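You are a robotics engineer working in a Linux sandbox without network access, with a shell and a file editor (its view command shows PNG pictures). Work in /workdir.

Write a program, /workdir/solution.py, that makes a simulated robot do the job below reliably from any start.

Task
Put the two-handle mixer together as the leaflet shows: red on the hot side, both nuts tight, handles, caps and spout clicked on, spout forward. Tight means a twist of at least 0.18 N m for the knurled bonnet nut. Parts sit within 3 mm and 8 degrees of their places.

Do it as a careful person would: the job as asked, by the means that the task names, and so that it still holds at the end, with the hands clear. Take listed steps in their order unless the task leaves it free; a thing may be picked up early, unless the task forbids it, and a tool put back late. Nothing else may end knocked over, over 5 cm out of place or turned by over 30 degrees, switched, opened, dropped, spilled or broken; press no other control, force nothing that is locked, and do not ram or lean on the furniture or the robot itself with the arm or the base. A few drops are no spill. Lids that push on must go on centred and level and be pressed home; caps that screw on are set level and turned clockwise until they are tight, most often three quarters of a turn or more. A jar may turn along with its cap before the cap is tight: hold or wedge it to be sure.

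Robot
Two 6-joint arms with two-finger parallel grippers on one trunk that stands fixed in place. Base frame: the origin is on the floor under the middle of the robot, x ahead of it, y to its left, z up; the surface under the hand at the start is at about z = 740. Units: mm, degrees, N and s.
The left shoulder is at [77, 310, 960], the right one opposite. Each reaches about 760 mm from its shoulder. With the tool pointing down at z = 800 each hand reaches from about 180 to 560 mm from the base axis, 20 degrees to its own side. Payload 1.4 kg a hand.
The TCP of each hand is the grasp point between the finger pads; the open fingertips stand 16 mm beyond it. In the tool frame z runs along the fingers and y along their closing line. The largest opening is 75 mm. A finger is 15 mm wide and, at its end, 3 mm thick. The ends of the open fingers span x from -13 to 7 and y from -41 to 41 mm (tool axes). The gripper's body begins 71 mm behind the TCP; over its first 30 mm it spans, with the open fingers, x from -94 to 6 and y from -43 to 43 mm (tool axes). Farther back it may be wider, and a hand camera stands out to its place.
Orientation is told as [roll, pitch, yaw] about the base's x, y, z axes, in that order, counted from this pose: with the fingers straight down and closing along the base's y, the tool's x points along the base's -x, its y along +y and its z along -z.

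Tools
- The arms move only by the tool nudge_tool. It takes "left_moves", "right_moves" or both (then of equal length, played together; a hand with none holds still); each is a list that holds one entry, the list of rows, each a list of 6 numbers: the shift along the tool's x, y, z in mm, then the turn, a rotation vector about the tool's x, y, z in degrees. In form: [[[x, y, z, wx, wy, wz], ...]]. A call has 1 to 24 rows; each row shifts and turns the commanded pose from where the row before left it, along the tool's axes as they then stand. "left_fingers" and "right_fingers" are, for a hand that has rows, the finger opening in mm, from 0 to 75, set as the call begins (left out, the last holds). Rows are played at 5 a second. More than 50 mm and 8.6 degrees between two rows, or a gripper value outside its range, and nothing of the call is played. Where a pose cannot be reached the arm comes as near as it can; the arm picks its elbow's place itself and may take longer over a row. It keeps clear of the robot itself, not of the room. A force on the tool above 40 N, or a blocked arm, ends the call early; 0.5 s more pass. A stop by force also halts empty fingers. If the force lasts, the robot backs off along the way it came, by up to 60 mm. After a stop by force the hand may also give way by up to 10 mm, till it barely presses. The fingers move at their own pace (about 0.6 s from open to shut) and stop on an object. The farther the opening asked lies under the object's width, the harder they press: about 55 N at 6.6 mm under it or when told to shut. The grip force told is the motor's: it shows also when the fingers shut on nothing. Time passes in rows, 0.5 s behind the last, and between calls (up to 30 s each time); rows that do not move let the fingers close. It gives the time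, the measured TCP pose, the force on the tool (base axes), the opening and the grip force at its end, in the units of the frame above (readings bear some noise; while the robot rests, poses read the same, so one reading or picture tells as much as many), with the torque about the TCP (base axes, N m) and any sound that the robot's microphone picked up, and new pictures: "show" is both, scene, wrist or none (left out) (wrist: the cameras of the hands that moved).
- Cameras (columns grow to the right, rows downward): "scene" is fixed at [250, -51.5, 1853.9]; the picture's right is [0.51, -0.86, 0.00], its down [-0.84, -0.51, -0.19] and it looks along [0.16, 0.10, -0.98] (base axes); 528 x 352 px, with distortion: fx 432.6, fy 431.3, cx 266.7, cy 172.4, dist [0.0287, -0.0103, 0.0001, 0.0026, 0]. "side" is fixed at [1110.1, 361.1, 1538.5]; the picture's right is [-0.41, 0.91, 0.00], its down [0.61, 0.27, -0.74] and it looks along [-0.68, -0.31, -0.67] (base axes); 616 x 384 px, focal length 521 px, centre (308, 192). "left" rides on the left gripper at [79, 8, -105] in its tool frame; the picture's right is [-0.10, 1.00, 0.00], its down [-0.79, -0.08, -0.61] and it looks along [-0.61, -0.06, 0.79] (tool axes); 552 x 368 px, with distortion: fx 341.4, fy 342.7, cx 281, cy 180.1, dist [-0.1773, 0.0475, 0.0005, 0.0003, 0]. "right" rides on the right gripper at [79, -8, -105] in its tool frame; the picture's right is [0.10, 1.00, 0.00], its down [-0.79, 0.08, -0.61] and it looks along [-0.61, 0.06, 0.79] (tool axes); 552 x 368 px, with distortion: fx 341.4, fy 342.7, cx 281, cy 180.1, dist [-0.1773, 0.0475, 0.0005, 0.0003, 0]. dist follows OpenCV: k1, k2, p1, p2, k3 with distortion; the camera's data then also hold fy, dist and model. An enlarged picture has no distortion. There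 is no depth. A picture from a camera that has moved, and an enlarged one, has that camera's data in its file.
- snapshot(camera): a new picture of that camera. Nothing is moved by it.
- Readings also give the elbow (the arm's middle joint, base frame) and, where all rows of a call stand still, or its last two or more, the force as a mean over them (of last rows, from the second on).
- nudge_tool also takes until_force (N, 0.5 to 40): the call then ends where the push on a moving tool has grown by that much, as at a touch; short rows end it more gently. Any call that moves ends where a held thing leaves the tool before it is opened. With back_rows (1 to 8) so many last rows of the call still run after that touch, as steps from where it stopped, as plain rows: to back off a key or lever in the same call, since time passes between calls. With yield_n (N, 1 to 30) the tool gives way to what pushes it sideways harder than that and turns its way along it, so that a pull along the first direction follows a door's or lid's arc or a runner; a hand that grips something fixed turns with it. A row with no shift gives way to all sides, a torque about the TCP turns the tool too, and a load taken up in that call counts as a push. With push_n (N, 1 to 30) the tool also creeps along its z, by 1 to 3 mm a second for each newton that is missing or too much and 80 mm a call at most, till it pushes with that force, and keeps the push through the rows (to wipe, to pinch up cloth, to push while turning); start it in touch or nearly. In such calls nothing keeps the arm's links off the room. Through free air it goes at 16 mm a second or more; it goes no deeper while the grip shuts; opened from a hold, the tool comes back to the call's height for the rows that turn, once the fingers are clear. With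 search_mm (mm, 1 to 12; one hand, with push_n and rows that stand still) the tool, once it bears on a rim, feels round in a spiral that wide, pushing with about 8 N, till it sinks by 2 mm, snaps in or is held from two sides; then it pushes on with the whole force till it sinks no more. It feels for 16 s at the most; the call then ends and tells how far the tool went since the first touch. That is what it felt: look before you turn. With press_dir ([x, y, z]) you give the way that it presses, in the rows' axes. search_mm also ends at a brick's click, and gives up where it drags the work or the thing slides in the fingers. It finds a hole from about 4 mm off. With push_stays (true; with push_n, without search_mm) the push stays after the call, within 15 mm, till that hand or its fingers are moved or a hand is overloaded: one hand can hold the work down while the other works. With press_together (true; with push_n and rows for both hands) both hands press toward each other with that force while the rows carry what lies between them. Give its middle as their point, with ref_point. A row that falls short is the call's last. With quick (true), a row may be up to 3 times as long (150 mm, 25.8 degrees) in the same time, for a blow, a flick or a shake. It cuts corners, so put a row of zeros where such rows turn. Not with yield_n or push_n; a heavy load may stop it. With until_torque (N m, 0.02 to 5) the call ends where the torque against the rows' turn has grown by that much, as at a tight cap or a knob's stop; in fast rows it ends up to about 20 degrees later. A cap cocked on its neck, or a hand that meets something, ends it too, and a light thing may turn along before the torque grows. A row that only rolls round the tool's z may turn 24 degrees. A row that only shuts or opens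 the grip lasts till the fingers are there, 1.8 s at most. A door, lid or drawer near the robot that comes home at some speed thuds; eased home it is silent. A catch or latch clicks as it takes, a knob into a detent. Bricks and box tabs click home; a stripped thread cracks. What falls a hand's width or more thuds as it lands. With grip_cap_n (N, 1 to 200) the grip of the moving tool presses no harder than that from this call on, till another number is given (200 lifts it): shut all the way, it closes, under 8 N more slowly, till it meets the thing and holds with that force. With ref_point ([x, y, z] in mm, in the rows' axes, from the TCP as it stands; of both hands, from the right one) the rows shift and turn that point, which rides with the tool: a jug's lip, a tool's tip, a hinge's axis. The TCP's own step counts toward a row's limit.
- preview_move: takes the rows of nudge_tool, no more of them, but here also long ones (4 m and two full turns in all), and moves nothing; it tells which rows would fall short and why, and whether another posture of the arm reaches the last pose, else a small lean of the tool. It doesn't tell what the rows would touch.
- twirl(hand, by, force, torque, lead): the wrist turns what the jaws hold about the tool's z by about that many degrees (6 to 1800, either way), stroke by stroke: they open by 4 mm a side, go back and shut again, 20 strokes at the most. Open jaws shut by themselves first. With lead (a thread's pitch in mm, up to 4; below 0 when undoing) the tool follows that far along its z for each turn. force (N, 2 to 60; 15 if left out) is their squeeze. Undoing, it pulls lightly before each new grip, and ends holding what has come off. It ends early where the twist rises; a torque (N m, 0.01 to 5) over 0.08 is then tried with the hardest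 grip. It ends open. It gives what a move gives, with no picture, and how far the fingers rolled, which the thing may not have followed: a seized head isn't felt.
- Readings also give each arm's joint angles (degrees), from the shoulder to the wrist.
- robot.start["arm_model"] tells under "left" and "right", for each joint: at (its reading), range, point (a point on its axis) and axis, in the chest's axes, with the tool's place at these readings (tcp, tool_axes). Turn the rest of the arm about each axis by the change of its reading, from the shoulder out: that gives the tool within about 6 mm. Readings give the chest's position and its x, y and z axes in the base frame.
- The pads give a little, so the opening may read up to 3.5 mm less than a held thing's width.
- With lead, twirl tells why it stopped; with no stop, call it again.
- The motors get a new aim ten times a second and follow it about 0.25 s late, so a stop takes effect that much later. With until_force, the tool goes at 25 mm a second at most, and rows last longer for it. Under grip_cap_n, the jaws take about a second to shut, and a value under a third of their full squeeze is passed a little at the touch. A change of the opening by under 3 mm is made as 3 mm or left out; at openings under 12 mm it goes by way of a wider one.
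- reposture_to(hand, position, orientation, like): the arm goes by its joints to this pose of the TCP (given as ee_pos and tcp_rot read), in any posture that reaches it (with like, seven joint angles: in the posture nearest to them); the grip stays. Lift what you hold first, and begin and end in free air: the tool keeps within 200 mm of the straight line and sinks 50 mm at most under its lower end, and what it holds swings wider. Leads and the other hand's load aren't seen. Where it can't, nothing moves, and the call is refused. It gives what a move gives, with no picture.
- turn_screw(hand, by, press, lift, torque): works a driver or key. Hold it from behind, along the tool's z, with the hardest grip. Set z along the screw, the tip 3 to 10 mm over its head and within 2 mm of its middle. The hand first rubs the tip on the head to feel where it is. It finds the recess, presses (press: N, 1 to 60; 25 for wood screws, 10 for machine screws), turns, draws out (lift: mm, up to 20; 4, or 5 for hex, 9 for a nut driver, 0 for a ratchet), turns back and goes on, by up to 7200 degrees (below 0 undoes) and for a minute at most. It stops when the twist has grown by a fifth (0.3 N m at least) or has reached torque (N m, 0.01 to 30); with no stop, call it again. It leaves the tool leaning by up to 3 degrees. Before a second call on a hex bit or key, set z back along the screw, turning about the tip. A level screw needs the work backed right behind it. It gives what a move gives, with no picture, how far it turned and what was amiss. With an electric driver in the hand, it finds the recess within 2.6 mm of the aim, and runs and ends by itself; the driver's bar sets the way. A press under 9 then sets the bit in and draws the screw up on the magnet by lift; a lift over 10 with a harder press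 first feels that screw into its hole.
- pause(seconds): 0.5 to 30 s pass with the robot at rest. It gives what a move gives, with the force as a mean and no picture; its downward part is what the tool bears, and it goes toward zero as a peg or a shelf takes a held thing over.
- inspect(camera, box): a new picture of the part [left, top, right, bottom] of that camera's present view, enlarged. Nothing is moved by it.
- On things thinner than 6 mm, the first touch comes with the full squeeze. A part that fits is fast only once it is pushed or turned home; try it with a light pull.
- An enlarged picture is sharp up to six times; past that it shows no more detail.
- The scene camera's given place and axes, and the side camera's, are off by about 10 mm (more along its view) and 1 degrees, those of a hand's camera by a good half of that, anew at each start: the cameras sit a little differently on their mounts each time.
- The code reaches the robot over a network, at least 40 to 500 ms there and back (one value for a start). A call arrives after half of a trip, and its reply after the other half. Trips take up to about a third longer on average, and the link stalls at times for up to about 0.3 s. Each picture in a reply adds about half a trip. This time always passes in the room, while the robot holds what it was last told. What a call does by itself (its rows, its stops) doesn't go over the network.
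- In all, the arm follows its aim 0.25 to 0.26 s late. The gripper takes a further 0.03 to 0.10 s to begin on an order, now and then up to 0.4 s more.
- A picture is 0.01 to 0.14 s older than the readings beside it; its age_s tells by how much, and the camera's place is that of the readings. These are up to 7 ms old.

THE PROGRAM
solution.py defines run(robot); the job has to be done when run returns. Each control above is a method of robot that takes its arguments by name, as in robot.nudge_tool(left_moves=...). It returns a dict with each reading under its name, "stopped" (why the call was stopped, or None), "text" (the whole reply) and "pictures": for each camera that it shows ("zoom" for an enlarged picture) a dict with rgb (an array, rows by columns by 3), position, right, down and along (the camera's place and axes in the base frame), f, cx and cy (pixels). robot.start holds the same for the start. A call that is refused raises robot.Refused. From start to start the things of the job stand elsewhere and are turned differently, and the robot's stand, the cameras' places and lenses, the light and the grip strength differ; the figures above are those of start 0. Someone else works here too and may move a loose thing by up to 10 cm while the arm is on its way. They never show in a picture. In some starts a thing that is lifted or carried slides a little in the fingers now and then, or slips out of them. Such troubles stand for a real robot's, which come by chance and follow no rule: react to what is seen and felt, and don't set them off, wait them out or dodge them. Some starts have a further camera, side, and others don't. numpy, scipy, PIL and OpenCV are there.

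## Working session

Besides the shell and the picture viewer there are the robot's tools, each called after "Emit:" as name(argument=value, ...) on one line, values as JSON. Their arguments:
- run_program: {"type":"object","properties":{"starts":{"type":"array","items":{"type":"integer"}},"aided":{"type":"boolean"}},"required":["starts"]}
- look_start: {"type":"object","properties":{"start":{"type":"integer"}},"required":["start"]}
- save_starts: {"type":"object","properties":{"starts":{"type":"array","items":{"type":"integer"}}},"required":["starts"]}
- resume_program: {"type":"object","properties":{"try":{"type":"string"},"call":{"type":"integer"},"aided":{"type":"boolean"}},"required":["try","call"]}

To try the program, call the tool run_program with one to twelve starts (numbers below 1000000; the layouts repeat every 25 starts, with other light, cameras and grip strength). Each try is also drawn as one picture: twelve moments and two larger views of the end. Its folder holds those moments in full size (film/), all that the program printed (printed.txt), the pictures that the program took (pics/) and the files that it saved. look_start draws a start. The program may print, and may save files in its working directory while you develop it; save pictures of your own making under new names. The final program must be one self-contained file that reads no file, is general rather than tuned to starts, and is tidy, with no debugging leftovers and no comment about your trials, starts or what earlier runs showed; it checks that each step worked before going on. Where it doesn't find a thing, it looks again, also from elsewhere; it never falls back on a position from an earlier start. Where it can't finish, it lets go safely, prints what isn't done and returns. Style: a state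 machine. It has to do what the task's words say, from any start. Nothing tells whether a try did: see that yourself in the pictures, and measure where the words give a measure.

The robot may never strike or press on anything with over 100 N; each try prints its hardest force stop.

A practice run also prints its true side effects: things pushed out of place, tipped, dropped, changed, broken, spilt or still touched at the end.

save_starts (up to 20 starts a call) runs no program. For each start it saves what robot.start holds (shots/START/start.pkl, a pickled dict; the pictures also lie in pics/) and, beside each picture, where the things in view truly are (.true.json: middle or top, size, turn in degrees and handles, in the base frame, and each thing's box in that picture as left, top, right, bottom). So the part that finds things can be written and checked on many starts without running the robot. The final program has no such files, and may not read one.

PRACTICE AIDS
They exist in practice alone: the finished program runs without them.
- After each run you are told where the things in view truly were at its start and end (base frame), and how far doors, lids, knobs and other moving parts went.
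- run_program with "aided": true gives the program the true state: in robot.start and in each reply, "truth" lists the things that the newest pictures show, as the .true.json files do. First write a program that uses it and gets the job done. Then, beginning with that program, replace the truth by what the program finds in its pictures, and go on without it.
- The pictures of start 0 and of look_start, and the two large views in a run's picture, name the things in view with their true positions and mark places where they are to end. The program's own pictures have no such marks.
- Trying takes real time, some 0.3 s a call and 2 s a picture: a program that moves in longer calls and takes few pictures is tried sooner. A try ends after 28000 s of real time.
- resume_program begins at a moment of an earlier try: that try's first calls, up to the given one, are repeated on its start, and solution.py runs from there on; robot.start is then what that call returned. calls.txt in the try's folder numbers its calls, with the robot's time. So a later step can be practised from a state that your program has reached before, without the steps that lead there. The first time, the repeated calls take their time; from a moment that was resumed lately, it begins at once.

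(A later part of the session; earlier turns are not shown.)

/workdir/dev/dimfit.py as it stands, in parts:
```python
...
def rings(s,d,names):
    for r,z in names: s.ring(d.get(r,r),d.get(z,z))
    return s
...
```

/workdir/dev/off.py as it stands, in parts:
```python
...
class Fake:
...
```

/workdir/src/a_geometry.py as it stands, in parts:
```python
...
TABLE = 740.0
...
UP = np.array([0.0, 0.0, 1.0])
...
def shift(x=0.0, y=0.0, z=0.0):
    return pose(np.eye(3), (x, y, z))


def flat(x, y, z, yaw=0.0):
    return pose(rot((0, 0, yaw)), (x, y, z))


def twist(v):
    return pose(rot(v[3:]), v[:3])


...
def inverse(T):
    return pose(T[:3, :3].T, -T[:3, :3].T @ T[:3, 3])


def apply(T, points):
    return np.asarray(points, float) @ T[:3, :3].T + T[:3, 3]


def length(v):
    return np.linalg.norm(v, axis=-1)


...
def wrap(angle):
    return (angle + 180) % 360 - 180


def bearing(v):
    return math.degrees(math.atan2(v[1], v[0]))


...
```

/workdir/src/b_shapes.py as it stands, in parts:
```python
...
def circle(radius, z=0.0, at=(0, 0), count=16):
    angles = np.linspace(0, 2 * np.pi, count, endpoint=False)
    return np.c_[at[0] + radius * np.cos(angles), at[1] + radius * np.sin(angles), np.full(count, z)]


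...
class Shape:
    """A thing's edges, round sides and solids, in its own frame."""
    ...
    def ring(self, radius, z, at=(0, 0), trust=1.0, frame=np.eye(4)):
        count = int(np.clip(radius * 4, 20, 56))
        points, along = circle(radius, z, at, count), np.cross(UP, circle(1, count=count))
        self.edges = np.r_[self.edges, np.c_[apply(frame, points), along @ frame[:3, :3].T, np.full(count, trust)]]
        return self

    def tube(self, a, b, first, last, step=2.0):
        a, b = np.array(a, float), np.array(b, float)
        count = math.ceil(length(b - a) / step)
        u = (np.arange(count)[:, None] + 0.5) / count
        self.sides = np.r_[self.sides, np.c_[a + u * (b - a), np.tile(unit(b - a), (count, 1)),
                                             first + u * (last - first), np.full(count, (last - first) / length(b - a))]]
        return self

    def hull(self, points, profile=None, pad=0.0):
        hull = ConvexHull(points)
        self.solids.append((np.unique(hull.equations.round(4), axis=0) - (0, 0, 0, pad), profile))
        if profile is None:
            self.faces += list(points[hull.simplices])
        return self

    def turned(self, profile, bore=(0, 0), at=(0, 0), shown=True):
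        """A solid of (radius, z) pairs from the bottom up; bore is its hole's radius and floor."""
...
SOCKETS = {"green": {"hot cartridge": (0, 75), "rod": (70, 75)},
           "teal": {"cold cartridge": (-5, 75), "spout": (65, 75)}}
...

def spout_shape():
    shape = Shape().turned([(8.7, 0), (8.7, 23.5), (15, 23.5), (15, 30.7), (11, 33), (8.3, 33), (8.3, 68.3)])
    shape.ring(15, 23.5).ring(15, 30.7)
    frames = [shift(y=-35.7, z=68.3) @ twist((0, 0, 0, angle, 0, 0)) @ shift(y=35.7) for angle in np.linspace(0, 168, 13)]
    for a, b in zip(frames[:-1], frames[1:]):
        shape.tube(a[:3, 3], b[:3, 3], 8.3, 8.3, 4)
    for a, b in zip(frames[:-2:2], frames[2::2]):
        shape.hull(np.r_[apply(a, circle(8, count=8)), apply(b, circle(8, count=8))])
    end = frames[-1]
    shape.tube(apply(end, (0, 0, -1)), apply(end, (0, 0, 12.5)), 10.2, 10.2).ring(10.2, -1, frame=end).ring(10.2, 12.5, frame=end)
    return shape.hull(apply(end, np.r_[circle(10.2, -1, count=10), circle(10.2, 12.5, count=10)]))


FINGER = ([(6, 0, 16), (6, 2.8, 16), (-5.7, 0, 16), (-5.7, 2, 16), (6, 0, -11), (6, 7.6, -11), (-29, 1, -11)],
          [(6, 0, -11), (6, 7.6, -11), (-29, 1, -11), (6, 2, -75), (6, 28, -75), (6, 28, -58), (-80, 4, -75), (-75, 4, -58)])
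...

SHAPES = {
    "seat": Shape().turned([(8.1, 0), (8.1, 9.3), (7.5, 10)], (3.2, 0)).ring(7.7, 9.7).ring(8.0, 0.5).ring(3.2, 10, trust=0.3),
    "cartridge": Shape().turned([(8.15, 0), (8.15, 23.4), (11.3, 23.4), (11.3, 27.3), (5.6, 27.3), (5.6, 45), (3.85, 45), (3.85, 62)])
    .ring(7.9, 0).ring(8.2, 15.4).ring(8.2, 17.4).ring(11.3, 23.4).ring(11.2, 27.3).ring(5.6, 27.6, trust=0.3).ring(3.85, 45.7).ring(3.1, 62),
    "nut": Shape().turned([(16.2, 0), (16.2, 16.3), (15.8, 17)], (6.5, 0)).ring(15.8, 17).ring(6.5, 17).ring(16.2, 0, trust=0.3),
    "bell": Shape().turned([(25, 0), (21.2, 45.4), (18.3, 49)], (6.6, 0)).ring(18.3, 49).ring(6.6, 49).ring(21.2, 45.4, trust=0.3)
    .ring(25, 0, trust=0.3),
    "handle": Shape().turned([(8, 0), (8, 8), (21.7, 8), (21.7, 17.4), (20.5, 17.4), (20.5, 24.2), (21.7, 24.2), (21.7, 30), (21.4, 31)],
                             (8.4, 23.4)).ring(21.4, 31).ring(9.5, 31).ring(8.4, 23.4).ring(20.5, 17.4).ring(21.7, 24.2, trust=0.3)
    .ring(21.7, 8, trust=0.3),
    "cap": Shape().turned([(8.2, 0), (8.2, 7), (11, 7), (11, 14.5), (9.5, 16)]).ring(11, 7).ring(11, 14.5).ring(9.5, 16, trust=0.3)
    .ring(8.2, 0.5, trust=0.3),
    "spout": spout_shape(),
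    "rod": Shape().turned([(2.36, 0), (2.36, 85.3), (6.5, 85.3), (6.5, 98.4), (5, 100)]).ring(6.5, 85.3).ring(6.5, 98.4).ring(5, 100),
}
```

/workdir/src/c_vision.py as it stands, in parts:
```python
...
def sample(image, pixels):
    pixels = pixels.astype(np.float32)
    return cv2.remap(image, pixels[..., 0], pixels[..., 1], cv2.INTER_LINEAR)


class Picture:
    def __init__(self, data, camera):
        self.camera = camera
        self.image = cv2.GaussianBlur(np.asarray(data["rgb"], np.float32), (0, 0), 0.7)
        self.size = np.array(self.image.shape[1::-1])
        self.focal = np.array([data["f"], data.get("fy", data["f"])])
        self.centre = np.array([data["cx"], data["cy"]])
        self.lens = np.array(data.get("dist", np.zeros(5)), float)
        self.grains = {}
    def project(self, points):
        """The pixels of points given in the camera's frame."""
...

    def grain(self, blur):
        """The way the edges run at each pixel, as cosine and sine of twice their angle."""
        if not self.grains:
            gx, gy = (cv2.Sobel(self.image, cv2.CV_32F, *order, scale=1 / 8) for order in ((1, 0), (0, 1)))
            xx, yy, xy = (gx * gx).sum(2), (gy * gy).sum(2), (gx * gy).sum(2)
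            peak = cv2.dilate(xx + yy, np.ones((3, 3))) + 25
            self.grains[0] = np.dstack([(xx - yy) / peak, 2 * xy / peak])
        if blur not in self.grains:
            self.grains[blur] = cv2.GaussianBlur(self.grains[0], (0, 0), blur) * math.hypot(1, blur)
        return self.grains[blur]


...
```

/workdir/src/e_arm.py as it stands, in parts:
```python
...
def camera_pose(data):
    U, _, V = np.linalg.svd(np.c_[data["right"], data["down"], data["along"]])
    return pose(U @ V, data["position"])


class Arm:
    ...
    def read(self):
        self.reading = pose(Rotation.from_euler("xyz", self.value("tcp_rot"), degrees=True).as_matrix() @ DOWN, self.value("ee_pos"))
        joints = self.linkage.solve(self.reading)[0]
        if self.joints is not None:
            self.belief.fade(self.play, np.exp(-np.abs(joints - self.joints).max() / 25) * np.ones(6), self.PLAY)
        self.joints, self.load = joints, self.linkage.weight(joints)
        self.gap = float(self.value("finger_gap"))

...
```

Emit:
run_program(starts=[1,8,10,11,13,16,17,20,22,23], aided=true)

```text
start 1: the program ran to its end; ended at 5 s after 15 calls; force stops 0; side effects: none; picture: runs/031_start1/film.png
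truly, at the start (base frame, mm): faucet body middle [540.0, -10.0, 783.0], turned -99.0 degrees; rubber seat middle [396.0, 196.0, 745.0], turned 156.0 degrees; hot cartridge middle [600.0, 280.0, 775.0], turned -90.0 degrees; cover bell middle [525.0, 340.0, 768.0], turned -90.0 degrees; rubber seat middle [445.0, -330.0, 749.0], turned -90.0 degrees; cold cartridge middle [600.0, -265.0, 775.0], turned -90.0 degrees; cover bell middle [525.0, -210.0, 768.0], turned -90.0 degrees; drain lift rod middle [600.0, 210.0, 794.0], turned -90.0 degrees; knurled bonnet nut middle [450.0, 280.0, 752.0], turned -90.0 degrees; red banded handle middle [530.0, 185.0, 759.0], turned -111.0 degrees; hot index cap middle [418.0, 357.0, 752.0], turned -177.0 degrees; knurled bonnet nut middle [450.0, -270.0, 752.0], turned -90.0 degrees; blue banded handle middle [525.0, -290.0, 759.0], turned -90.0 degrees; cold index cap middle [404.0, -132.0, 748.0], turned -98.0 degrees; faucet spout middle [564.0, -335.0, 801.0], turned -90.0 degrees; faucet fittings tray middle [525.0, -270.0, 754.0], turned -90.0 degrees
truly, at the end (base frame, mm): faucet body middle [540.0, -10.0, 783.0], turned -99.0 degrees; rubber seat middle [396.0, 196.0, 745.0], turned 156.0 degrees; hot cartridge middle [600.0, 280.0, 775.0], turned -90.0 degrees; cover bell middle [525.0, 340.0, 768.0], turned -90.0 degrees; rubber seat middle [445.0, -330.0, 749.0], turned -90.0 degrees; cold cartridge middle [600.0, -265.0, 775.0], turned -90.0 degrees; cover bell middle [525.0, -210.0, 768.0], turned -90.0 degrees; drain lift rod middle [600.0, 210.0, 794.0], turned -90.0 degrees; knurled bonnet nut middle [450.0, 280.0, 752.0], turned -90.0 degrees; red banded handle middle [530.0, 185.0, 759.0], turned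 -111.0 degrees; hot index cap middle [418.0, 357.0, 752.0], turned -177.0 degrees; knurled bonnet nut middle [450.0, -270.0, 752.0], turned -90.0 degrees; blue banded handle middle [525.0, -290.0, 759.0], turned -90.0 degrees; cold index cap middle [404.0, -132.0, 748.0], turned -98.0 degrees; faucet spout middle [564.0, -335.0, 801.0], turned -90.0 degrees; faucet tray middle [525.0, 280.0, 754.0], turned -90.0 degrees
13 tiles 1.3
calls 15 real 7 s

start 8: the program ran to its end; ended at 6 s after 15 calls; force stops 0; side effects: none; picture: runs/031_start8/film.png
truly, at the start (base frame, mm): faucet body middle [532.0, 11.0, 783.0], turned -82.0 degrees; rubber seat middle [375.0, 165.0, 745.0], turned 30.0 degrees; hot cartridge middle [618.0, 285.0, 775.0], turned -93.0 degrees; cover bell middle [546.0, 349.0, 768.0], turned -93.0 degrees; rubber seat middle [445.0, -330.0, 749.0], turned -90.0 degrees; cold cartridge middle [600.0, -265.0, 775.0], turned -90.0 degrees; cover bell middle [525.0, -210.0, 768.0], turned -90.0 degrees; drain lift rod middle [613.0, 215.0, 794.0], turned -93.0 degrees; knurled bonnet nut middle [453.0, 277.0, 752.0], turned 80.0 degrees; red banded handle middle [546.0, 200.0, 759.0], turned -170.0 degrees; hot index cap middle [453.0, 378.0, 752.0], turned 22.0 degrees; knurled bonnet nut middle [383.0, -297.0, 748.0], turned -100.0 degrees; blue banded handle middle [525.0, -290.0, 759.0], turned -90.0 degrees; cold index cap middle [464.0, -235.0, 752.0], turned 40.0 degrees; faucet spout middle [564.0, -335.0, 801.0], turned -90.0 degrees; faucet fittings tray middle [525.0, -270.0, 754.0], turned -90.0 degrees
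truly, at the end (base frame, mm): faucet body middle [532.0, 11.0, 783.0], turned -82.0 degrees; rubber seat middle [375.0, 165.0, 745.0], turned 30.0 degrees; hot cartridge middle [618.0, 285.0, 775.0], turned -93.0 degrees; cover bell middle [546.0, 349.0, 768.0], turned -93.0 degrees; rubber seat middle [445.0, -330.0, 749.0], turned -90.0 degrees; cold cartridge middle [600.0, -265.0, 775.0], turned -90.0 degrees; cover bell middle [525.0, -210.0, 768.0], turned -90.0 degrees; drain lift rod middle [613.0, 215.0, 794.0], turned -93.0 degrees; knurled bonnet nut middle [453.0, 277.0, 752.0], turned 80.0 degrees; red banded handle middle [546.0, 200.0, 759.0], turned -170.0 degrees; hot index cap middle [453.0, 378.0, 752.0], turned 22.0 degrees; knurled bonnet nut middle [383.0, -297.0, 748.0], turned -100.0 degrees; blue banded handle middle [525.0, -290.0, 759.0], turned -90.0 degrees; cold index cap middle [464.0, -235.0, 752.0], turned 40.0 degrees; faucet spout middle [564.0, -335.0, 801.0], turned -90.0 degrees; faucet fittings tray middle [525.0, -270.0, 754.0], turned -90.0 degrees
13 tiles 1.4
calls 15 real 8 s

start 10: the program ran to its end; ended at 7 s after 16 calls; force stops 0; side effects: none; picture: runs/031_start10/film.png
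truly, at the start (base frame, mm): faucet body middle [527.0, 17.0, 783.0], turned -102.0 degrees; rubber seat middle [385.0, 189.0, 745.0], turned -92.0 degrees; hot cartridge middle [606.0, 278.0, 775.0], turned -91.0 degrees; cover bell middle [532.0, 339.0, 768.0], turned -91.0 degrees; rubber seat middle [445.0, -332.0, 749.0], turned -87.0 degrees; cold cartridge middle [597.0, -260.0, 775.0], turned -87.0 degrees; cover bell middle [519.0, -208.0, 768.0], turned -87.0 degrees; drain lift rod middle [605.0, 208.0, 794.0], turned -91.0 degrees; knurled bonnet nut middle [378.0, 283.0, 748.0], turned -65.0 degrees; red banded handle middle [530.0, 259.0, 759.0], turned -91.0 degrees; hot index cap middle [374.0, 426.0, 748.0], turned 28.0 degrees; knurled bonnet nut middle [466.0, -248.0, 752.0], turned 4.0 degrees; blue banded handle middle [523.0, -288.0, 759.0], turned -87.0 degrees; cold index cap middle [423.0, -191.0, 752.0], turned 7.0 degrees; faucet spout middle [564.0, -331.0, 801.0], turned -87.0 degrees; faucet tray middle [531.0, 279.0, 754.0], turned -91.0 degrees
truly, at the end (base frame, mm): faucet body middle [527.0, 17.0, 783.0], turned -102.0 degrees; rubber seat middle [385.0, 189.0, 745.0], turned -92.0 degrees; hot cartridge middle [606.0, 278.0, 775.0], turned -91.0 degrees; cover bell middle [532.0, 339.0, 768.0], turned -91.0 degrees; rubber seat middle [445.0, -332.0, 749.0], turned -87.0 degrees; cold cartridge middle [597.0, -260.0, 775.0], turned -87.0 degrees; cover bell middle [519.0, -208.0, 768.0], turned -87.0 degrees; drain lift rod middle [605.0, 208.0, 794.0], turned -91.0 degrees; knurled bonnet nut middle [378.0, 283.0, 748.0], turned -65.0 degrees; red banded handle middle [530.0, 259.0, 759.0], turned -91.0 degrees; hot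 index cap middle [374.0, 426.0, 748.0], turned 28.0 degrees; knurled bonnet nut middle [466.0, -248.0, 752.0], turned 4.0 degrees; blue banded handle middle [523.0, -288.0, 759.0], turned -87.0 degrees; cold index cap middle [423.0, -191.0, 752.0], turned 7.0 degrees; faucet spout middle [564.0, -331.0, 801.0], turned -87.0 degrees; faucet fittings tray middle [522.0, -268.0, 754.0], turned -87.0 degrees
14 tiles 2.4
calls 16 real 9 s

start 11: the program ran to its end; ended at 1 s after 13 calls; force stops 0; side effects: none; picture: runs/031_start11/film.png
truly, at the start (base frame, mm): faucet body middle [533.0, 14.0, 783.0], turned -77.0 degrees; rubber seat middle [437.0, 278.0, 749.0], turned 72.0 degrees; hot cartridge middle [600.0, 280.0, 775.0], turned -90.0 degrees; cover bell middle [525.0, 340.0, 768.0], turned -90.0 degrees; rubber seat middle [448.0, -323.0, 749.0], turned -86.0 degrees; cold cartridge middle [598.0, -247.0, 775.0], turned -86.0 degrees; cover bell middle [519.0, -198.0, 768.0], turned -86.0 degrees; drain lift rod middle [600.0, 210.0, 794.0], turned -90.0 degrees; knurled bonnet nut middle [376.0, 249.0, 748.0], turned 3.0 degrees; red banded handle middle [549.0, 214.0, 759.0], turned 101.0 degrees; hot index cap middle [395.0, 327.0, 750.0], turned -162.0 degrees; knurled bonnet nut middle [448.0, -263.0, 752.0], turned -86.0 degrees; blue banded handle middle [525.0, -277.0, 759.0], turned -86.0 degrees; cold index cap middle [417.0, -194.0, 752.0], turned -87.0 degrees; faucet spout middle [566.0, -320.0, 801.0], turned -86.0 degrees; faucet fittings tray middle [523.0, -258.0, 754.0], turned -86.0 degrees
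truly, at the end (base frame, mm): faucet body middle [533.0, 14.0, 783.0], turned -77.0 degrees; rubber seat middle [437.0, 278.0, 749.0], turned 72.0 degrees; hot cartridge middle [600.0, 280.0, 775.0], turned -90.0 degrees; cover bell middle [525.0, 340.0, 768.0], turned -90.0 degrees; rubber seat middle [448.0, -323.0, 749.0], turned -86.0 degrees; cold cartridge middle [598.0, -247.0, 775.0], turned -86.0 degrees; cover bell middle [519.0, -198.0, 768.0], turned -86.0 degrees; drain lift rod middle [600.0, 210.0, 794.0], turned -90.0 degrees; knurled bonnet nut middle [376.0, 249.0, 748.0], turned 3.0 degrees; red banded handle middle [549.0, 214.0, 759.0], turned 101.0 degrees; hot index cap middle [395.0, 327.0, 750.0], turned -162.0 degrees; knurled bonnet nut middle [448.0, -263.0, 752.0], turned -86.0 degrees; blue banded handle middle [525.0, -277.0, 759.0], turned -86.0 degrees; cold index cap middle [417.0, -194.0, 752.0], turned -87.0 degrees; faucet spout middle [566.0, -320.0, 801.0], turned -86.0 degrees; faucet fittings tray middle [523.0, -258.0, 754.0], turned -86.0 degrees
12 tiles 0.0
calls 13 real 5 s

start 13: the program ran to its end; ended at 3 s after 14 calls; force stops 0; side effects: none; picture: runs/031_start13/film.png
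truly, at the start (base frame, mm): faucet body middle [495.0, -61.0, 783.0], turned -92.0 degrees; rubber seat middle [411.0, 88.0, 745.0], turned 178.0 degrees; hot cartridge middle [600.0, 230.0, 775.0], turned -90.0 degrees; cover bell middle [525.0, 290.0, 768.0], turned -90.0 degrees; rubber seat middle [445.0, -380.0, 749.0], turned -90.0 degrees; cold cartridge middle [600.0, -315.0, 775.0], turned -90.0 degrees; cover bell middle [525.0, -260.0, 768.0], turned -90.0 degrees; drain lift rod middle [600.0, 160.0, 794.0], turned -90.0 degrees; knurled bonnet nut middle [450.0, 230.0, 752.0], turned -90.0 degrees; red banded handle middle [462.0, 161.0, 759.0], turned -120.0 degrees; hot index cap middle [247.0, 269.0, 748.0], turned 120.0 degrees; knurled bonnet nut middle [434.0, -268.0, 752.0], turned 83.0 degrees; blue banded handle middle [525.0, -340.0, 759.0], turned -90.0 degrees; cold index cap middle [382.0, -216.0, 748.0], turned -17.0 degrees; faucet spout middle [564.0, -385.0, 801.0], turned -90.0 degrees; faucet tray middle [525.0, 230.0, 754.0], turned -90.0 degrees
truly, at the end (base frame, mm): faucet body middle [495.0, -61.0, 783.0], turned -92.0 degrees; rubber seat middle [411.0, 88.0, 745.0], turned 178.0 degrees; hot cartridge middle [600.0, 230.0, 775.0], turned -90.0 degrees; cover bell middle [525.0, 290.0, 768.0], turned -90.0 degrees; rubber seat middle [445.0, -380.0, 749.0], turned -90.0 degrees; cold cartridge middle [600.0, -315.0, 775.0], turned -90.0 degrees; cover bell middle [525.0, -260.0, 768.0], turned -90.0 degrees; drain lift rod middle [600.0, 160.0, 794.0], turned -90.0 degrees; knurled bonnet nut middle [450.0, 230.0, 752.0], turned -90.0 degrees; red banded handle middle [462.0, 161.0, 759.0], turned -120.0 degrees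; hot index cap middle [247.0, 269.0, 748.0], turned 120.0 degrees; knurled bonnet nut middle [434.0, -268.0, 752.0], turned 83.0 degrees; blue banded handle middle [525.0, -340.0, 759.0], turned -90.0 degrees; cold index cap middle [382.0, -216.0, 748.0], turned -17.0 degrees; faucet spout middle [564.0, -385.0, 801.0], turned -90.0 degrees; faucet fittings tray middle [525.0, -320.0, 754.0], turned -90.0 degrees
12 tiles 1.3
calls 14 real 6 s

start 16: the program ran to its end; ended at 8 s after 11 calls; force stops 0; side effects: none; picture: runs/031_start16/film.png
truly, at the start (base frame, mm): faucet body middle [553.0, -110.0, 783.0], turned -147.0 degrees; rubber seat middle [474.0, 152.0, 749.0], turned -43.0 degrees; hot cartridge middle [650.0, 180.0, 775.0], turned -90.0 degrees; cover bell middle [575.0, 240.0, 768.0], turned -90.0 degrees; rubber seat middle [478.0, -419.0, 749.0], turned -94.0 degrees; cold cartridge middle [637.0, -365.0, 775.0], turned -94.0 degrees; cover bell middle [566.0, -305.0, 768.0], turned -94.0 degrees; drain lift rod middle [650.0, 110.0, 794.0], turned -90.0 degrees; knurled bonnet nut middle [427.0, 76.0, 748.0], turned 133.0 degrees; red banded handle middle [510.0, 48.0, 755.0], turned -7.0 degrees; hot index cap middle [417.0, 304.0, 748.0], turned 18.0 degrees; knurled bonnet nut middle [487.0, -359.0, 752.0], turned -94.0 degrees; blue banded handle middle [561.0, -384.0, 759.0], turned -94.0 degrees; cold index cap middle [499.0, -267.0, 752.0], turned 49.0 degrees; faucet spout middle [596.0, -432.0, 801.0], turned -94.0 degrees; faucet fittings tray middle [562.0, -365.0, 754.0], turned -94.0 degrees
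truly, at the end (base frame, mm): faucet body middle [553.0, -110.0, 783.0], turned -147.0 degrees; rubber seat middle [474.0, 152.0, 749.0], turned -43.0 degrees; hot cartridge middle [650.0, 180.0, 775.0], turned -90.0 degrees; cover bell middle [575.0, 240.0, 768.0], turned -90.0 degrees; rubber seat middle [478.0, -419.0, 749.0], turned -94.0 degrees; cold cartridge middle [637.0, -365.0, 775.0], turned -94.0 degrees; cover bell middle [566.0, -305.0, 768.0], turned -94.0 degrees; drain lift rod middle [650.0, 110.0, 794.0], turned -90.0 degrees; knurled bonnet nut middle [427.0, 76.0, 748.0], turned 133.0 degrees; red banded handle middle [510.0, 48.0, 755.0], turned -7.0 degrees; hot index cap middle [417.0, 304.0, 748.0], turned 18.0 degrees; knurled bonnet nut middle [487.0, -359.0, 752.0], turned -94.0 degrees; blue banded handle middle [561.0, -384.0, 759.0], turned -94.0 degrees; cold index cap middle [499.0, -267.0, 752.0], turned 49.0 degrees; faucet spout middle [596.0, -432.0, 801.0], turned -94.0 degrees; faucet fittings tray middle [562.0, -365.0, 754.0], turned -94.0 degrees
8 tiles 2.9
calls 11 real 8 s

start 17: the program ran to its end; ended at 7 s after 15 calls; force stops 0; side effects: none; picture: runs/031_start17/film.png
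truly, at the start (base frame, mm): faucet body middle [500.0, 67.0, 783.0], turned -85.0 degrees; rubber seat middle [382.0, 187.0, 745.0], turned 121.0 degrees; hot cartridge middle [604.0, 335.0, 775.0], turned -93.0 degrees; cover bell middle [533.0, 399.0, 768.0], turned -93.0 degrees; rubber seat middle [445.0, -280.0, 749.0], turned -90.0 degrees; cold cartridge middle [600.0, -215.0, 775.0], turned -90.0 degrees; cover bell middle [525.0, -160.0, 768.0], turned -90.0 degrees; drain lift rod middle [600.0, 265.0, 794.0], turned -93.0 degrees; knurled bonnet nut middle [444.0, 315.0, 752.0], turned 3.0 degrees; red banded handle middle [526.0, 254.0, 759.0], turned -77.0 degrees; hot index cap middle [261.0, 343.0, 748.0], turned 106.0 degrees; knurled bonnet nut middle [380.0, -183.0, 748.0], turned 176.0 degrees; blue banded handle middle [525.0, -240.0, 759.0], turned -90.0 degrees; cold index cap middle [424.0, -125.0, 752.0], turned -31.0 degrees; faucet spout middle [564.0, -285.0, 801.0], turned -90.0 degrees; faucet tray middle [529.0, 339.0, 754.0], turned -93.0 degrees
truly, at the end (base frame, mm): faucet body middle [500.0, 67.0, 783.0], turned -85.0 degrees; rubber seat middle [382.0, 187.0, 745.0], turned 121.0 degrees; hot cartridge middle [604.0, 335.0, 775.0], turned -93.0 degrees; cover bell middle [533.0, 399.0, 768.0], turned -93.0 degrees; rubber seat middle [445.0, -280.0, 749.0], turned -90.0 degrees; cold cartridge middle [600.0, -215.0, 775.0], turned -90.0 degrees; cover bell middle [525.0, -160.0, 768.0], turned -90.0 degrees; drain lift rod middle [600.0, 265.0, 794.0], turned -93.0 degrees; knurled bonnet nut middle [444.0, 315.0, 752.0], turned 3.0 degrees; red banded handle middle [526.0, 254.0, 759.0], turned -77.0 degrees; hot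 index cap middle [261.0, 343.0, 748.0], turned 106.0 degrees; knurled bonnet nut middle [380.0, -183.0, 748.0], turned 176.0 degrees; blue banded handle middle [525.0, -240.0, 759.0], turned -90.0 degrees; cold index cap middle [424.0, -125.0, 752.0], turned -31.0 degrees; faucet spout middle [564.0, -285.0, 801.0], turned -90.0 degrees; faucet tray middle [529.0, 339.0, 754.0], turned -93.0 degrees
13 tiles 2.2
calls 15 real 9 s

start 20: the program ran to its end; ended at 6 s after 17 calls; force stops 0; side effects: none; picture: runs/031_start20/film.png
truly, at the start (base frame, mm): faucet body middle [521.0, -73.0, 783.0], turned 47.0 degrees; rubber seat middle [376.0, 102.0, 745.0], turned -23.0 degrees; hot cartridge middle [600.0, 180.0, 775.0], turned -90.0 degrees; cover bell middle [525.0, 240.0, 768.0], turned -90.0 degrees; rubber seat middle [445.0, -430.0, 749.0], turned -90.0 degrees; cold cartridge middle [600.0, -365.0, 775.0], turned -90.0 degrees; cover bell middle [525.0, -310.0, 768.0], turned -90.0 degrees; drain lift rod middle [600.0, 110.0, 794.0], turned -90.0 degrees; knurled bonnet nut middle [293.0, 200.0, 748.0], turned 154.0 degrees; red banded handle middle [512.0, 154.0, 759.0], turned 81.0 degrees; hot index cap middle [370.0, 236.0, 748.0], turned -109.0 degrees; knurled bonnet nut middle [383.0, -335.0, 748.0], turned 7.0 degrees; blue banded handle middle [525.0, -390.0, 759.0], turned -90.0 degrees; cold index cap middle [466.0, -240.0, 748.0], turned 147.0 degrees; faucet spout middle [564.0, -435.0, 801.0], turned -90.0 degrees; faucet fittings tray middle [525.0, -370.0, 754.0], turned -90.0 degrees
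truly, at the end (base frame, mm): faucet body middle [521.0, -73.0, 783.0], turned 47.0 degrees; rubber seat middle [376.0, 102.0, 745.0], turned -23.0 degrees; hot cartridge middle [600.0, 180.0, 775.0], turned -90.0 degrees; cover bell middle [525.0, 240.0, 768.0], turned -90.0 degrees; rubber seat middle [445.0, -430.0, 749.0], turned -90.0 degrees; cold cartridge middle [600.0, -365.0, 775.0], turned -90.0 degrees; cover bell middle [525.0, -310.0, 768.0], turned -90.0 degrees; drain lift rod middle [600.0, 110.0, 794.0], turned -90.0 degrees; knurled bonnet nut middle [293.0, 200.0, 748.0], turned 154.0 degrees; red banded handle middle [512.0, 154.0, 759.0], turned 81.0 degrees; hot index cap middle [370.0, 236.0, 748.0], turned -109.0 degrees; knurled bonnet nut middle [383.0, -335.0, 748.0], turned 7.0 degrees; blue banded handle middle [525.0, -390.0, 759.0], turned -90.0 degrees; cold index cap middle [466.0, -240.0, 748.0], turned 147.0 degrees; faucet spout middle [564.0, -435.0, 801.0], turned -90.0 degrees; faucet fittings tray middle [525.0, -370.0, 754.0], turned -90.0 degrees
14 tiles 3.3
calls 17 real 8 s

start 22: the program ran to its end; ended at 4 s after 14 calls; force stops 0; side effects: none; picture: runs/031_start22/film.png
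truly, at the start (base frame, mm): faucet body middle [554.0, -4.0, 783.0], turned 58.0 degrees; rubber seat middle [387.0, 299.0, 745.0], turned -69.0 degrees; hot cartridge middle [599.0, 265.0, 775.0], turned -102.0 degrees; cover bell middle [538.0, 339.0, 768.0], turned -102.0 degrees; rubber seat middle [445.0, -330.0, 749.0], turned -90.0 degrees; cold cartridge middle [600.0, -265.0, 775.0], turned -90.0 degrees; cover bell middle [525.0, -210.0, 768.0], turned -90.0 degrees; drain lift rod middle [584.0, 196.0, 794.0], turned -102.0 degrees; knurled bonnet nut middle [441.0, 303.0, 752.0], turned -135.0 degrees; red banded handle middle [462.0, 234.0, 759.0], turned 163.0 degrees; hot index cap middle [396.0, 361.0, 748.0], turned 141.0 degrees; knurled bonnet nut middle [462.0, -240.0, 752.0], turned 31.0 degrees; blue banded handle middle [525.0, -290.0, 759.0], turned -90.0 degrees; cold index cap middle [395.0, -278.0, 750.0], turned 101.0 degrees; faucet spout middle [564.0, -335.0, 801.0], turned -90.0 degrees; faucet tray middle [525.0, 280.0, 754.0], turned -102.0 degrees
truly, at the end (base frame, mm): faucet body middle [554.0, -4.0, 783.0], turned 58.0 degrees; rubber seat middle [387.0, 299.0, 745.0], turned -69.0 degrees; hot cartridge middle [599.0, 265.0, 775.0], turned -102.0 degrees; cover bell middle [538.0, 339.0, 768.0], turned -102.0 degrees; rubber seat middle [445.0, -330.0, 749.0], turned -90.0 degrees; cold cartridge middle [600.0, -265.0, 775.0], turned -90.0 degrees; cover bell middle [525.0, -210.0, 768.0], turned -90.0 degrees; drain lift rod middle [584.0, 196.0, 794.0], turned -102.0 degrees; knurled bonnet nut middle [441.0, 303.0, 752.0], turned -135.0 degrees; red banded handle middle [462.0, 234.0, 759.0], turned 163.0 degrees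; hot index cap middle [396.0, 361.0, 748.0], turned 141.0 degrees; knurled bonnet nut middle [462.0, -240.0, 752.0], turned 31.0 degrees; blue banded handle middle [525.0, -290.0, 759.0], turned -90.0 degrees; cold index cap middle [395.0, -278.0, 750.0], turned 101.0 degrees; faucet spout middle [564.0, -335.0, 801.0], turned -90.0 degrees; faucet tray middle [525.0, 280.0, 754.0], turned -102.0 degrees
13 tiles 0.0
calls 14 real 7 s

start 23: the program ran to its end; ended at 4 s after 15 calls; force stops 0; side effects: none; picture: runs/031_start23/film.png
truly, at the start (base frame, mm): faucet body middle [513.0, -91.0, 783.0], turned -96.0 degrees; rubber seat middle [375.0, 200.0, 745.0], turned -147.0 degrees; hot cartridge middle [600.0, 180.0, 775.0], turned -90.0 degrees; cover bell middle [525.0, 240.0, 768.0], turned -90.0 degrees; rubber seat middle [445.0, -430.0, 749.0], turned -90.0 degrees; cold cartridge middle [600.0, -365.0, 775.0], turned -90.0 degrees; cover bell middle [525.0, -310.0, 768.0], turned -90.0 degrees; drain lift rod middle [600.0, 110.0, 794.0], turned -90.0 degrees; knurled bonnet nut middle [389.0, 36.0, 748.0], turned 36.0 degrees; red banded handle middle [525.0, 160.0, 759.0], turned -90.0 degrees; hot index cap middle [398.0, 300.0, 748.0], turned -3.0 degrees; knurled bonnet nut middle [440.0, -383.0, 752.0], turned 46.0 degrees; blue banded handle middle [525.0, -390.0, 759.0], turned -90.0 degrees; cold index cap middle [395.0, -259.0, 750.0], turned -112.0 degrees; faucet spout middle [564.0, -435.0, 801.0], turned -90.0 degrees; faucet fittings tray middle [525.0, -370.0, 754.0], turned -90.0 degrees
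truly, at the end (base frame, mm): faucet body middle [513.0, -91.0, 783.0], turned -96.0 degrees; rubber seat middle [375.0, 200.0, 745.0], turned -147.0 degrees; hot cartridge middle [600.0, 180.0, 775.0], turned -90.0 degrees; cover bell middle [525.0, 240.0, 768.0], turned -90.0 degrees; rubber seat middle [445.0, -430.0, 749.0], turned -90.0 degrees; cold cartridge middle [600.0, -365.0, 775.0], turned -90.0 degrees; cover bell middle [525.0, -310.0, 768.0], turned -90.0 degrees; drain lift rod middle [600.0, 110.0, 794.0], turned -90.0 degrees; knurled bonnet nut middle [389.0, 36.0, 748.0], turned 36.0 degrees; red banded handle middle [525.0, 160.0, 759.0], turned -90.0 degrees; hot index cap middle [398.0, 300.0, 748.0], turned -3.0 degrees; knurled bonnet nut middle [440.0, -383.0, 752.0], turned 46.0 degrees; blue banded handle middle [525.0, -390.0, 759.0], turned -90.0 degrees; cold index cap middle [395.0, -259.0, 750.0], turned -112.0 degrees; faucet spout middle [564.0, -435.0, 801.0], turned -90.0 degrees; faucet fittings tray middle [525.0, -370.0, 754.0], turned -90.0 degrees
13 tiles 1.2
calls 15 real 7 s
```

```bash
cd /workdir && cat > dev/mos.py <<'P'
exec(open('/workdir/dev/off.py').read())
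HAVE=sorted({int(f.split('start')[1].split('/')[0]) for f in glob.glob('/workdir/runs/*_start*/tiles.pkl')})
def load(i):
    d=pickle.load(open(sorted(glob.glob(f'/workdir/runs/*_start{i}/tiles.pkl'))[-1],'rb'))
    for t in d['tiles']: t['rgb']=cv2.imdecode(t['png'],1)
    d['truth']=Fake(i).start['truth']
    return d
def mosaic(d,zoom=4):
    w=d['whole'];out=dict(f=w['f']*zoom,cx=w['cx']*zoom,cy=w['cy']*zoom);im=np.zeros((352*zoom,528*zoom,3),np.uint8)
    for t in d['tiles']:
        s=out['f']/t['f'];M=np.array([[s,0,out['cx']-s*t['cx']],[0,s,out['cy']-s*t['cy']]])
        cv2.warpAffine(t['rgb'],M,im.shape[1::-1],im,cv2.INTER_LINEAR,cv2.BORDER_TRANSPARENT)
    out['rgb']=im;return out
def ortho(pic,C,z,xs,ys):
    X,Y=np.meshgrid(xs,ys,indexing='ij');return sample(pic.image,pic.project(apply(inverse(C),np.dstack([X,Y,X*0+z]))))
P
python3 - <<'P'
exec(open('/workdir/dev/mos.py').read())
ims=[]
for i in (5,13,22,16):
    d=load(i);pic=Picture(mosaic(d),None);o=ortho(pic,camera_pose(d['whole']),760,np.arange(700,200,-1.),np.arange(500,-500,-1.));ims.append(o)
cv2.imwrite('/workdir/tmp/a.png',np.vstack([np.hstack(ims[:2]),np.hstack(ims[2:])])[...,::-1])
P
```

```text
[ WARN:0@1.475] global loadsave.cpp:1063 imwrite_ Unsupported depth image for selected encoder is fallbacked to CV_8U.
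```

View /workdir/tmp/a.png

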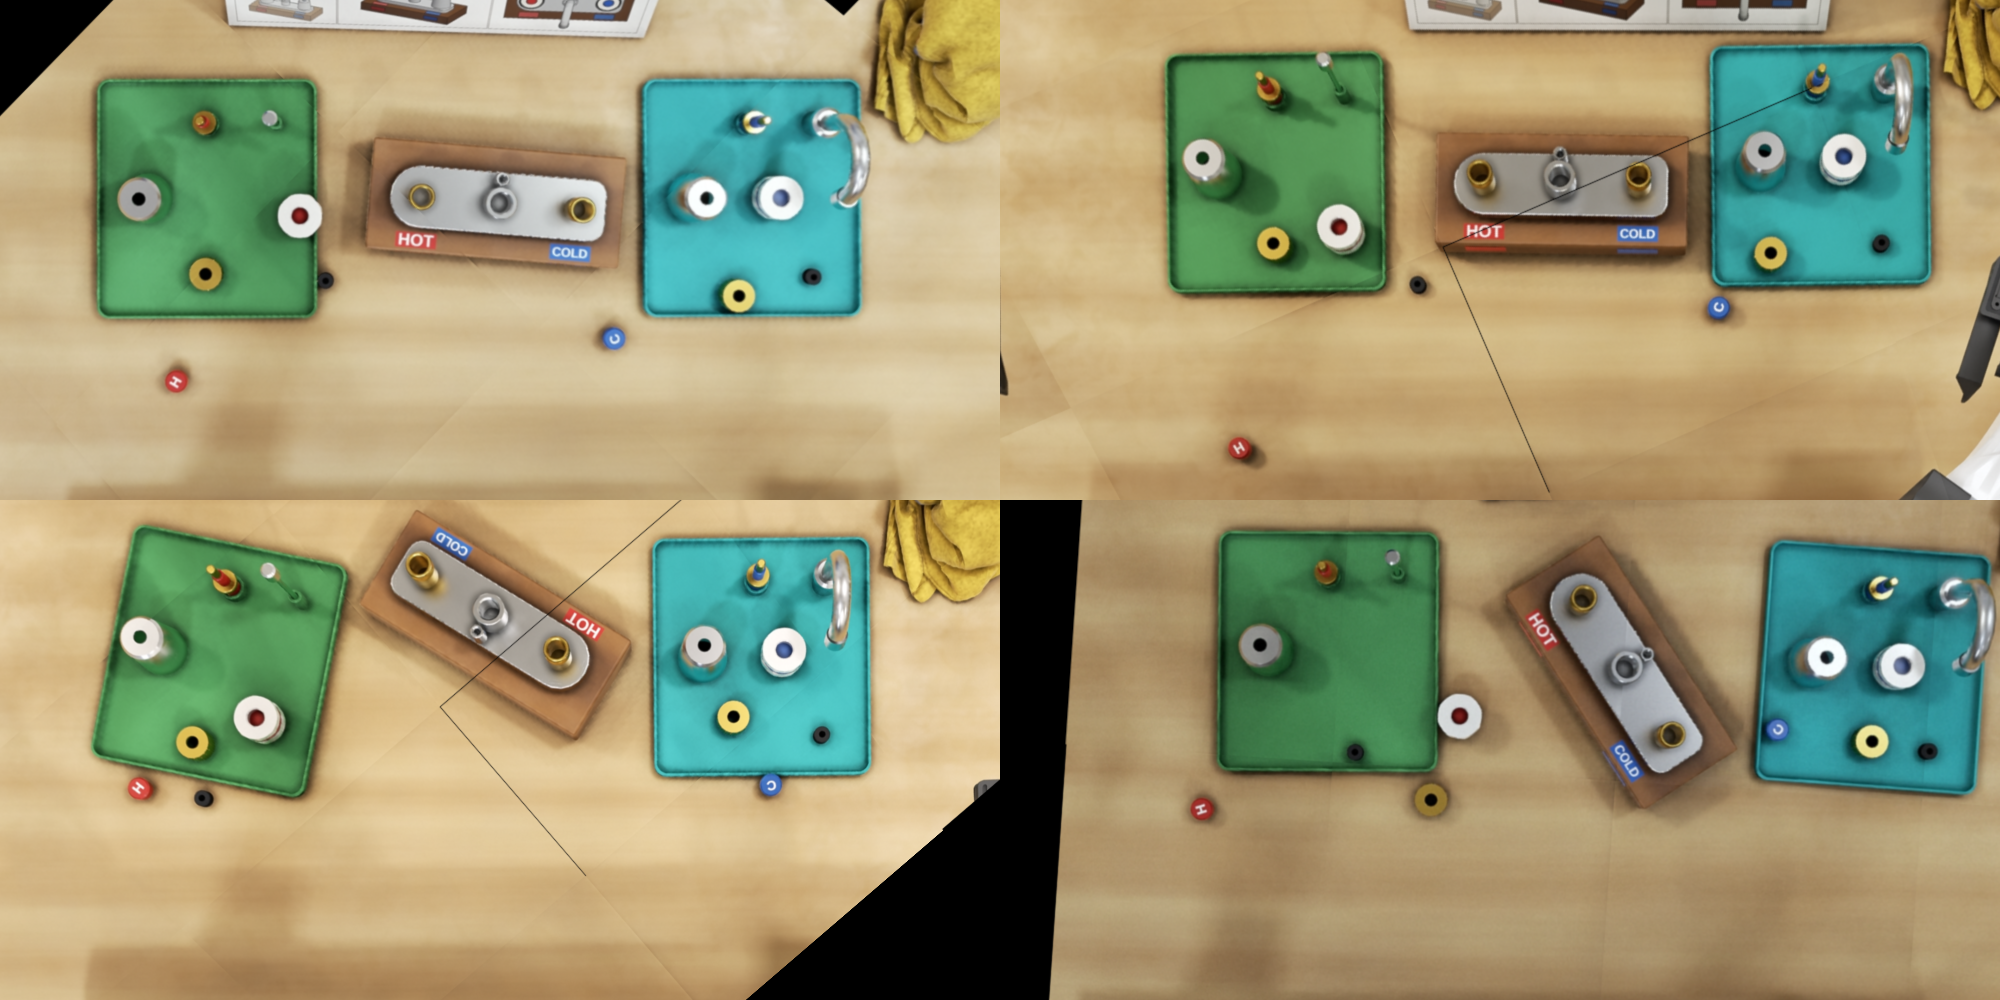

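```bash
cd /workdir && git init -q 2>/dev/null; cp -r src tmp/src_029; python3 - <<'P'
import re
s=open('src/b_shapes.py').read()
a=s.index('def spout_shape');b=s.index('FINGER = ')
s=s[:a]+'''def spout_shape():
    shape = Shape().turned([(8.9, 0), (8.9, 25), (15.05, 25), (15.05, 32.2), (11.9, 35.1), (8.1, 35.1), (8.1, 68.6)])
    shape.rings((15.05, 25), (15.05, 32.2), (8.4, 0, 0.3), *((8.9, z, 0.3) for z in (6.2, 8.2, 14.2, 16.2)))
    frames = [shift(y=-35.9, z=68.6) @ twist((0, 0, 0, angle, 0, 0)) @ shift(y=35.9) for angle in np.linspace(0, 167, 13)]
    for a, b in zip(frames[:-1], frames[1:]):
        shape.tube(a[:3, 3], b[:3, 3], 8.1, 8.1, 4)
    for a, b in zip(frames[:-2:2], frames[2::2]):
        shape.hull(np.r_[apply(a, circle(7.9, count=8)), apply(b, circle(7.9, count=8))])
    end = frames[-1] @ twist((0, 0, -0.7, -1.2, 0, 0))
    shape.tube(end[:3, 3], apply(end, (0, 0, 13.8)), 10.25, 10.25).ring(10.25, 0, frame=end).ring(10.25, 13.8, frame=end)
    return shape.hull(apply(end, np.r_[circle(10.2, count=10), circle(10.2, 13.8, count=10)]))


'''+s[b:]
s=s.replace('''    def tube(self, a, b''','''    def rings(self, *rings):
        """Rings round the z axis, each as radius, z and perhaps trust."""
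        for radius, z, *trust in rings:
            self.ring(radius, z, (0, 0), *trust)
        return self

    def tube(self, a, b''')
a=s.index('SHAPES = {')
s=s[:a]+'''SHAPES = {
    "seat": Shape().turned([(8.1, 0), (8.1, 9.3), (7.5, 10)], (3.2, 0)).rings((7.7, 9.7), (8, 0.5), (3.2, 10, 0.3)),
    "cartridge": Shape()
    .turned([(8.2, 0), (8.2, 23.4), (11.45, 23.4), (11.45, 27.2), (5.75, 27.2), (5.75, 46.2), (3.95, 46.2), (3.95, 61.5)])
    .rings((8.1, 1.2), (8.2, 15.85), (8.2, 17.7), (11.45, 23.4), (11.3, 27.2), (5.75, 27.6, 0.3), (3.95, 46.8), (3.05, 61.5)),
    "nut": Shape().turned([(16.25, 0), (16.25, 16.2), (15.65, 16.9)], (6.5, 0)).rings((15.65, 16.9), (6.55, 16.9), (16.25, 0.5, 0.3)),
    "bell": Shape().turned([(24.9, 0), (20.9, 45.4), (18.2, 48.85)], (6.6, 0))
    .rings((18.2, 48.85), (6.6, 48.85), (20.9, 45.4, 0.3), (24.85, 0.6, 0.3)),
    "handle": Shape()
    .turned([(11.6, 0), (11.6, 8.2), (21.6, 8.2), (21.6, 17.3), (20.35, 17.3), (20.35, 24.1), (21.6, 24.1), (21.6, 30.3), (21.25, 30.9)],
            (8.45, 23.9))
    .rings((21.25, 30.9), (9.7, 30.9), (8.45, 23.9), (20.35, 17.3), (21.6, 24.1, 0.3), (21.6, 8.2, 0.3), (11.6, 0.4, 0.3)),
    "cap": Shape().turned([(8.2, 0), (8.2, 7), (10.9, 7), (10.9, 14.45), (9.45, 16.05)])
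    .rings((10.9, 7), (10.9, 14.45), (9.45, 16.05, 0.3), (8.1, 1, 0.3)),
    "spout": spout_shape(),
    "rod": Shape().turned([(2.36, 0), (2.36, 85.3), (6.5, 85.3), (6.5, 98.4), (5, 100)]).rings((6.5, 85.3), (6.5, 98.4), (5, 100)),
}
'''
open('src/b_shapes.py','w').write(s)
P
git mv -k src/g_body.py src/h_body.py 2>/dev/null; rm -rf .git; mv src/h_parts.py src/i_parts.py; mv src/g_body.py src/h_body.py
cat > src/g_survey.py <<'P'


# ---------------------------------------------------------------- finding things on the table

CORNER, EXTENT = np.array([150, -560]), np.array([560, 1120])
HUES = {"red": (358, 18, 0.45), "blue": (219, 20, 0.25), "green": (127, 32, 0.3), "teal": (180, 20, 0.4), "brass": (48, 13, 0.3)}
PAINTS = {"hot": "red", "cold": "blue"}

# From above: the height of a part's top face, the radii of its edges, and the colours between two radii.
LOOKS = {
    "seat": (8, [8.1], [("dark", 0, 7)]),
    "cartridge": (28, [11.4], [("brass", 6, 11), ("paint", 0, 8)]),
    "nut": (17, [15.9, 6.5], [("dark", 0, 5), ("brass", 8, 14)]),
    "bell": (49, [18.2, 6.6], [("dark", 0, 5), ("pale", 8, 16)]),
    "handle": (31, [21.2, 9], [("paint", 0, 6), ("pale", 11, 19)]),
    "cap": (15, [10.7], [("paint", 5, 9)]),
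    "rod": (97, [6.5], [("pale", 0, 5)]),
}


def ramp(value, zero, one):
    return np.clip((value - zero) / (one - zero), 0, 1)


class Plan:
    """What undistorted pictures show at some height, seen from above at one pixel a millimetre."""

    def __init__(self, pictures, height):
        self.height, image = height, np.full((*EXTENT, 3), 128, np.float32)
        for picture in pictures:
            T = inverse(picture.camera.T) @ shift(*CORNER, TABLE + height)
            lens = np.r_[np.c_[np.diag(picture.focal), picture.centre], [UP]]
            cv2.warpPerspective(picture.image, lens @ T[:3, [1, 0, 3]], image.shape[1::-1], image,
                                cv2.INTER_LINEAR | cv2.WARP_INVERSE_MAP, cv2.BORDER_TRANSPARENT)
        self.image, self.hsv = image, cv2.split(cv2.cvtColor(image / 255, cv2.COLOR_RGB2HSV))

    def colour(self, name):
        hue, saturation, value = self.hsv
        if name == "dark":
            return ramp(value, 0.4, 0.25)
        if name == "pale":
            return ramp(saturation, 0.3, 0.2) * ramp(value, 0.3, 0.4)
        middle, width, least = HUES[name]
        return ramp(np.abs(wrap(hue - middle)), width, 0.6 * width) * ramp(saturation, least, least + 0.1) * ramp(value, 0.1, 0.2)

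    def share(self, colour, inner, outer):
        """For each pixel, how much of the band round it has the colour."""
        radius = np.hypot(*np.mgrid[-outer:outer + 1, -outer:outer + 1])
        band = (radius >= inner) & (radius <= outer)
        return cv2.filter2D(self.colour(colour), -1, band / band.sum()).clip(0)

    def roundness(self, radii):
        """For each pixel, how well edges run round it at these radii."""
        y, x = np.mgrid[-24:25, -24:25]
        band = sum(np.exp(-((np.hypot(x, y) - radius) / 0.9) ** 2) / radius for radius in radii)
        angle, grain = 2 * np.arctan2(y, x), edge_grain(self.image)
        return sum(cv2.filter2D(grain[..., i], -1, wave(angle) * band / band.sum()) for i, wave in enumerate((np.cos, np.sin))).clip(0)

    @staticmethod
    def peaks(score, count):
        """The best places of a score, each as (score, xy)."""
        spots = np.argwhere((score == cv2.dilate(score, np.ones((15, 15)))) & (score > 0.1))
        return sorted(((score[tuple(spot)], spot + CORNER) for spot in spots), key=lambda peak: -peak[0])[:count]

    def parts(self, kind, paint):
        _, radii, bands = LOOKS[kind]
        shares = [ramp(self.share(paint if colour == "paint" else colour, *band), 0, 0.7) for colour, *band in bands]
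        return self.peaks(self.roundness(radii) * np.sqrt(np.prod(shares, 0)), 8)

    def trays(self, colour):
        """Both ways that the tray of this colour may lie."""
        mask = cv2.morphologyEx((self.colour(colour) > 0.5).astype(np.uint8), cv2.MORPH_OPEN, np.ones((5, 5)))
        outlines = [each for each in cv2.findContours(mask, cv2.RETR_EXTERNAL, cv2.CHAIN_APPROX_SIMPLE)[0] if cv2.contourArea(each) > 20000]
        if not outlines:
            return []
        middle, size, angle = cv2.minAreaRect(max(outlines, key=cv2.contourArea)[..., ::-1].copy())
        return [flat(*(CORNER + middle), TABLE, angle + 90 * (size[0] > size[1]) + turn) for turn in (0, 180)]

    def bodies(self):
        """The poses of the body that a red and a blue patch, taken for its labels, would give."""
        reds, blues = (self.peaks(self.share(colour, 0, 18), 6) for colour in PAINTS.values())
        pairs = [(abs(length(blue - red) - 152), red, blue) for _, red in reds for _, blue in blues]
        return [flat(*(red + blue) / 2, TABLE, bearing(blue - red)) @ shift(y=42.7)
                for miss, red, blue in sorted(pairs, key=lambda pair: pair[0]) if miss < 20]
P
python3 - <<'P'
s=open('/workdir/src/c_vision.py').read()
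old=s[s.index('    def grain(self, blur):'):s.index('        if blur not in self.grains:')]
s=s.replace(old,'''    def grain(self, blur):
        if not self.grains:
            self.grains[0] = edge_grain(self.image)
''')
s=s.replace('''class Picture:''','''def edge_grain(image):
    """The way the edges run at each pixel, as cosine and sine of twice their angle."""
    gx, gy = (cv2.Sobel(image, cv2.CV_32F, *order, scale=1 / 8) for order in ((1, 0), (0, 1)))
    xx, yy, xy = (gx * gx).sum(2), (gy * gy).sum(2), (gx * gy).sum(2)
    peak = cv2.dilate(xx + yy, np.ones((3, 3))) + 25
    return np.dstack([(xx - yy) / peak, 2 * xy / peak])


class Picture:''')
open('/workdir/src/c_vision.py','w').write(s)
P
cat > dev/surv1.py <<'P'
exec(open('/workdir/dev/mos.py').read())
class Cam: parent=None
for i in HAVE:
    d=load(i);c=Cam();c.T=camera_pose(d['whole']);pics=[Picture(t,c) for t in d['tiles']];t0=time.time()
    body=[t for t in d['truth'] if t['name']=='faucet body'][0];B=flat(*body['centre'][:2],TABLE,body['yaw'])
    bs=Plan(pics,37.6).bodies();off=bs[0][:2,3]-B[:2,3] if bs else 0
    out=f"{i} bodies {len(bs)} off {off} {wrap(bearing(bs[0][:3,0])-body['yaw']):.1f} trays {[round(bearing(Plan(pics,9).trays(k)[0][:3,0])) for k in SOCKETS]}"
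    for kind in LOOKS:
        p=Plan(pics,LOOKS[kind][0]+2)
        for paint,words in ((('red',('hot','red')),('blue',('cold','blue'))) if 'paint' in str(LOOKS[kind]) else ((None,('',)),)):
            tr=[np.array(t['centre'][:2])+off for t in d['truth'] if kind in t['name'] and any(w in t['name'] for w in words)]
            pk=[(s,x) for s,x in p.parts(kind,paint) if (np.abs(apply(inverse(B),[*(x-off),0])[:2])>(125,55)).any()]
            good=[max([s for s,x in pk if length(x-t)<16],default=0) for t in tr];bad=max([s for s,x in pk if min(length(x-t) for t in tr)>=16],default=0)
            out+=f" |{kind[:3]} {min(good)*100:.0f}/{bad*100:.0f}"
    print(out,'%.1fs'%(time.time()-t0))
P
python3 dev/surv1.py
```

```text
0 bodies 1 off [  3.3 -20.2] -0.8 trays [89, 89] |sea 54/67 |car 31/0 |car 38/0 |nut 63/11 |bel 57/27 |han 59/0 |han 62/0 |cap 63/20 |cap 56/23 |rod 50/30 2.7s
1 bodies 1 off [ 2.8 -8.4] 1.1 trays [91, 91] |sea 44/50 |car 24/0 |car 34/0 |nut 0/13 |bel 63/38 |han 60/0 |han 60/0 |cap 72/23 |cap 74/21 |rod 36/34 2.6sTraceback (most recent call last):
  File "/workdir/dev/surv1.py", line 7, in <module>
    out=f"{i} bodies {len(bs)} off {off} {wrap(bearing(bs[0][:3,0])-body['yaw']):.1f} trays {[round(bearing(Plan(pics,9).trays(k)[0][:3,0])) for k in SOCKETS]}"
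                                                       ~~^^^
IndexError: list index out of range
```

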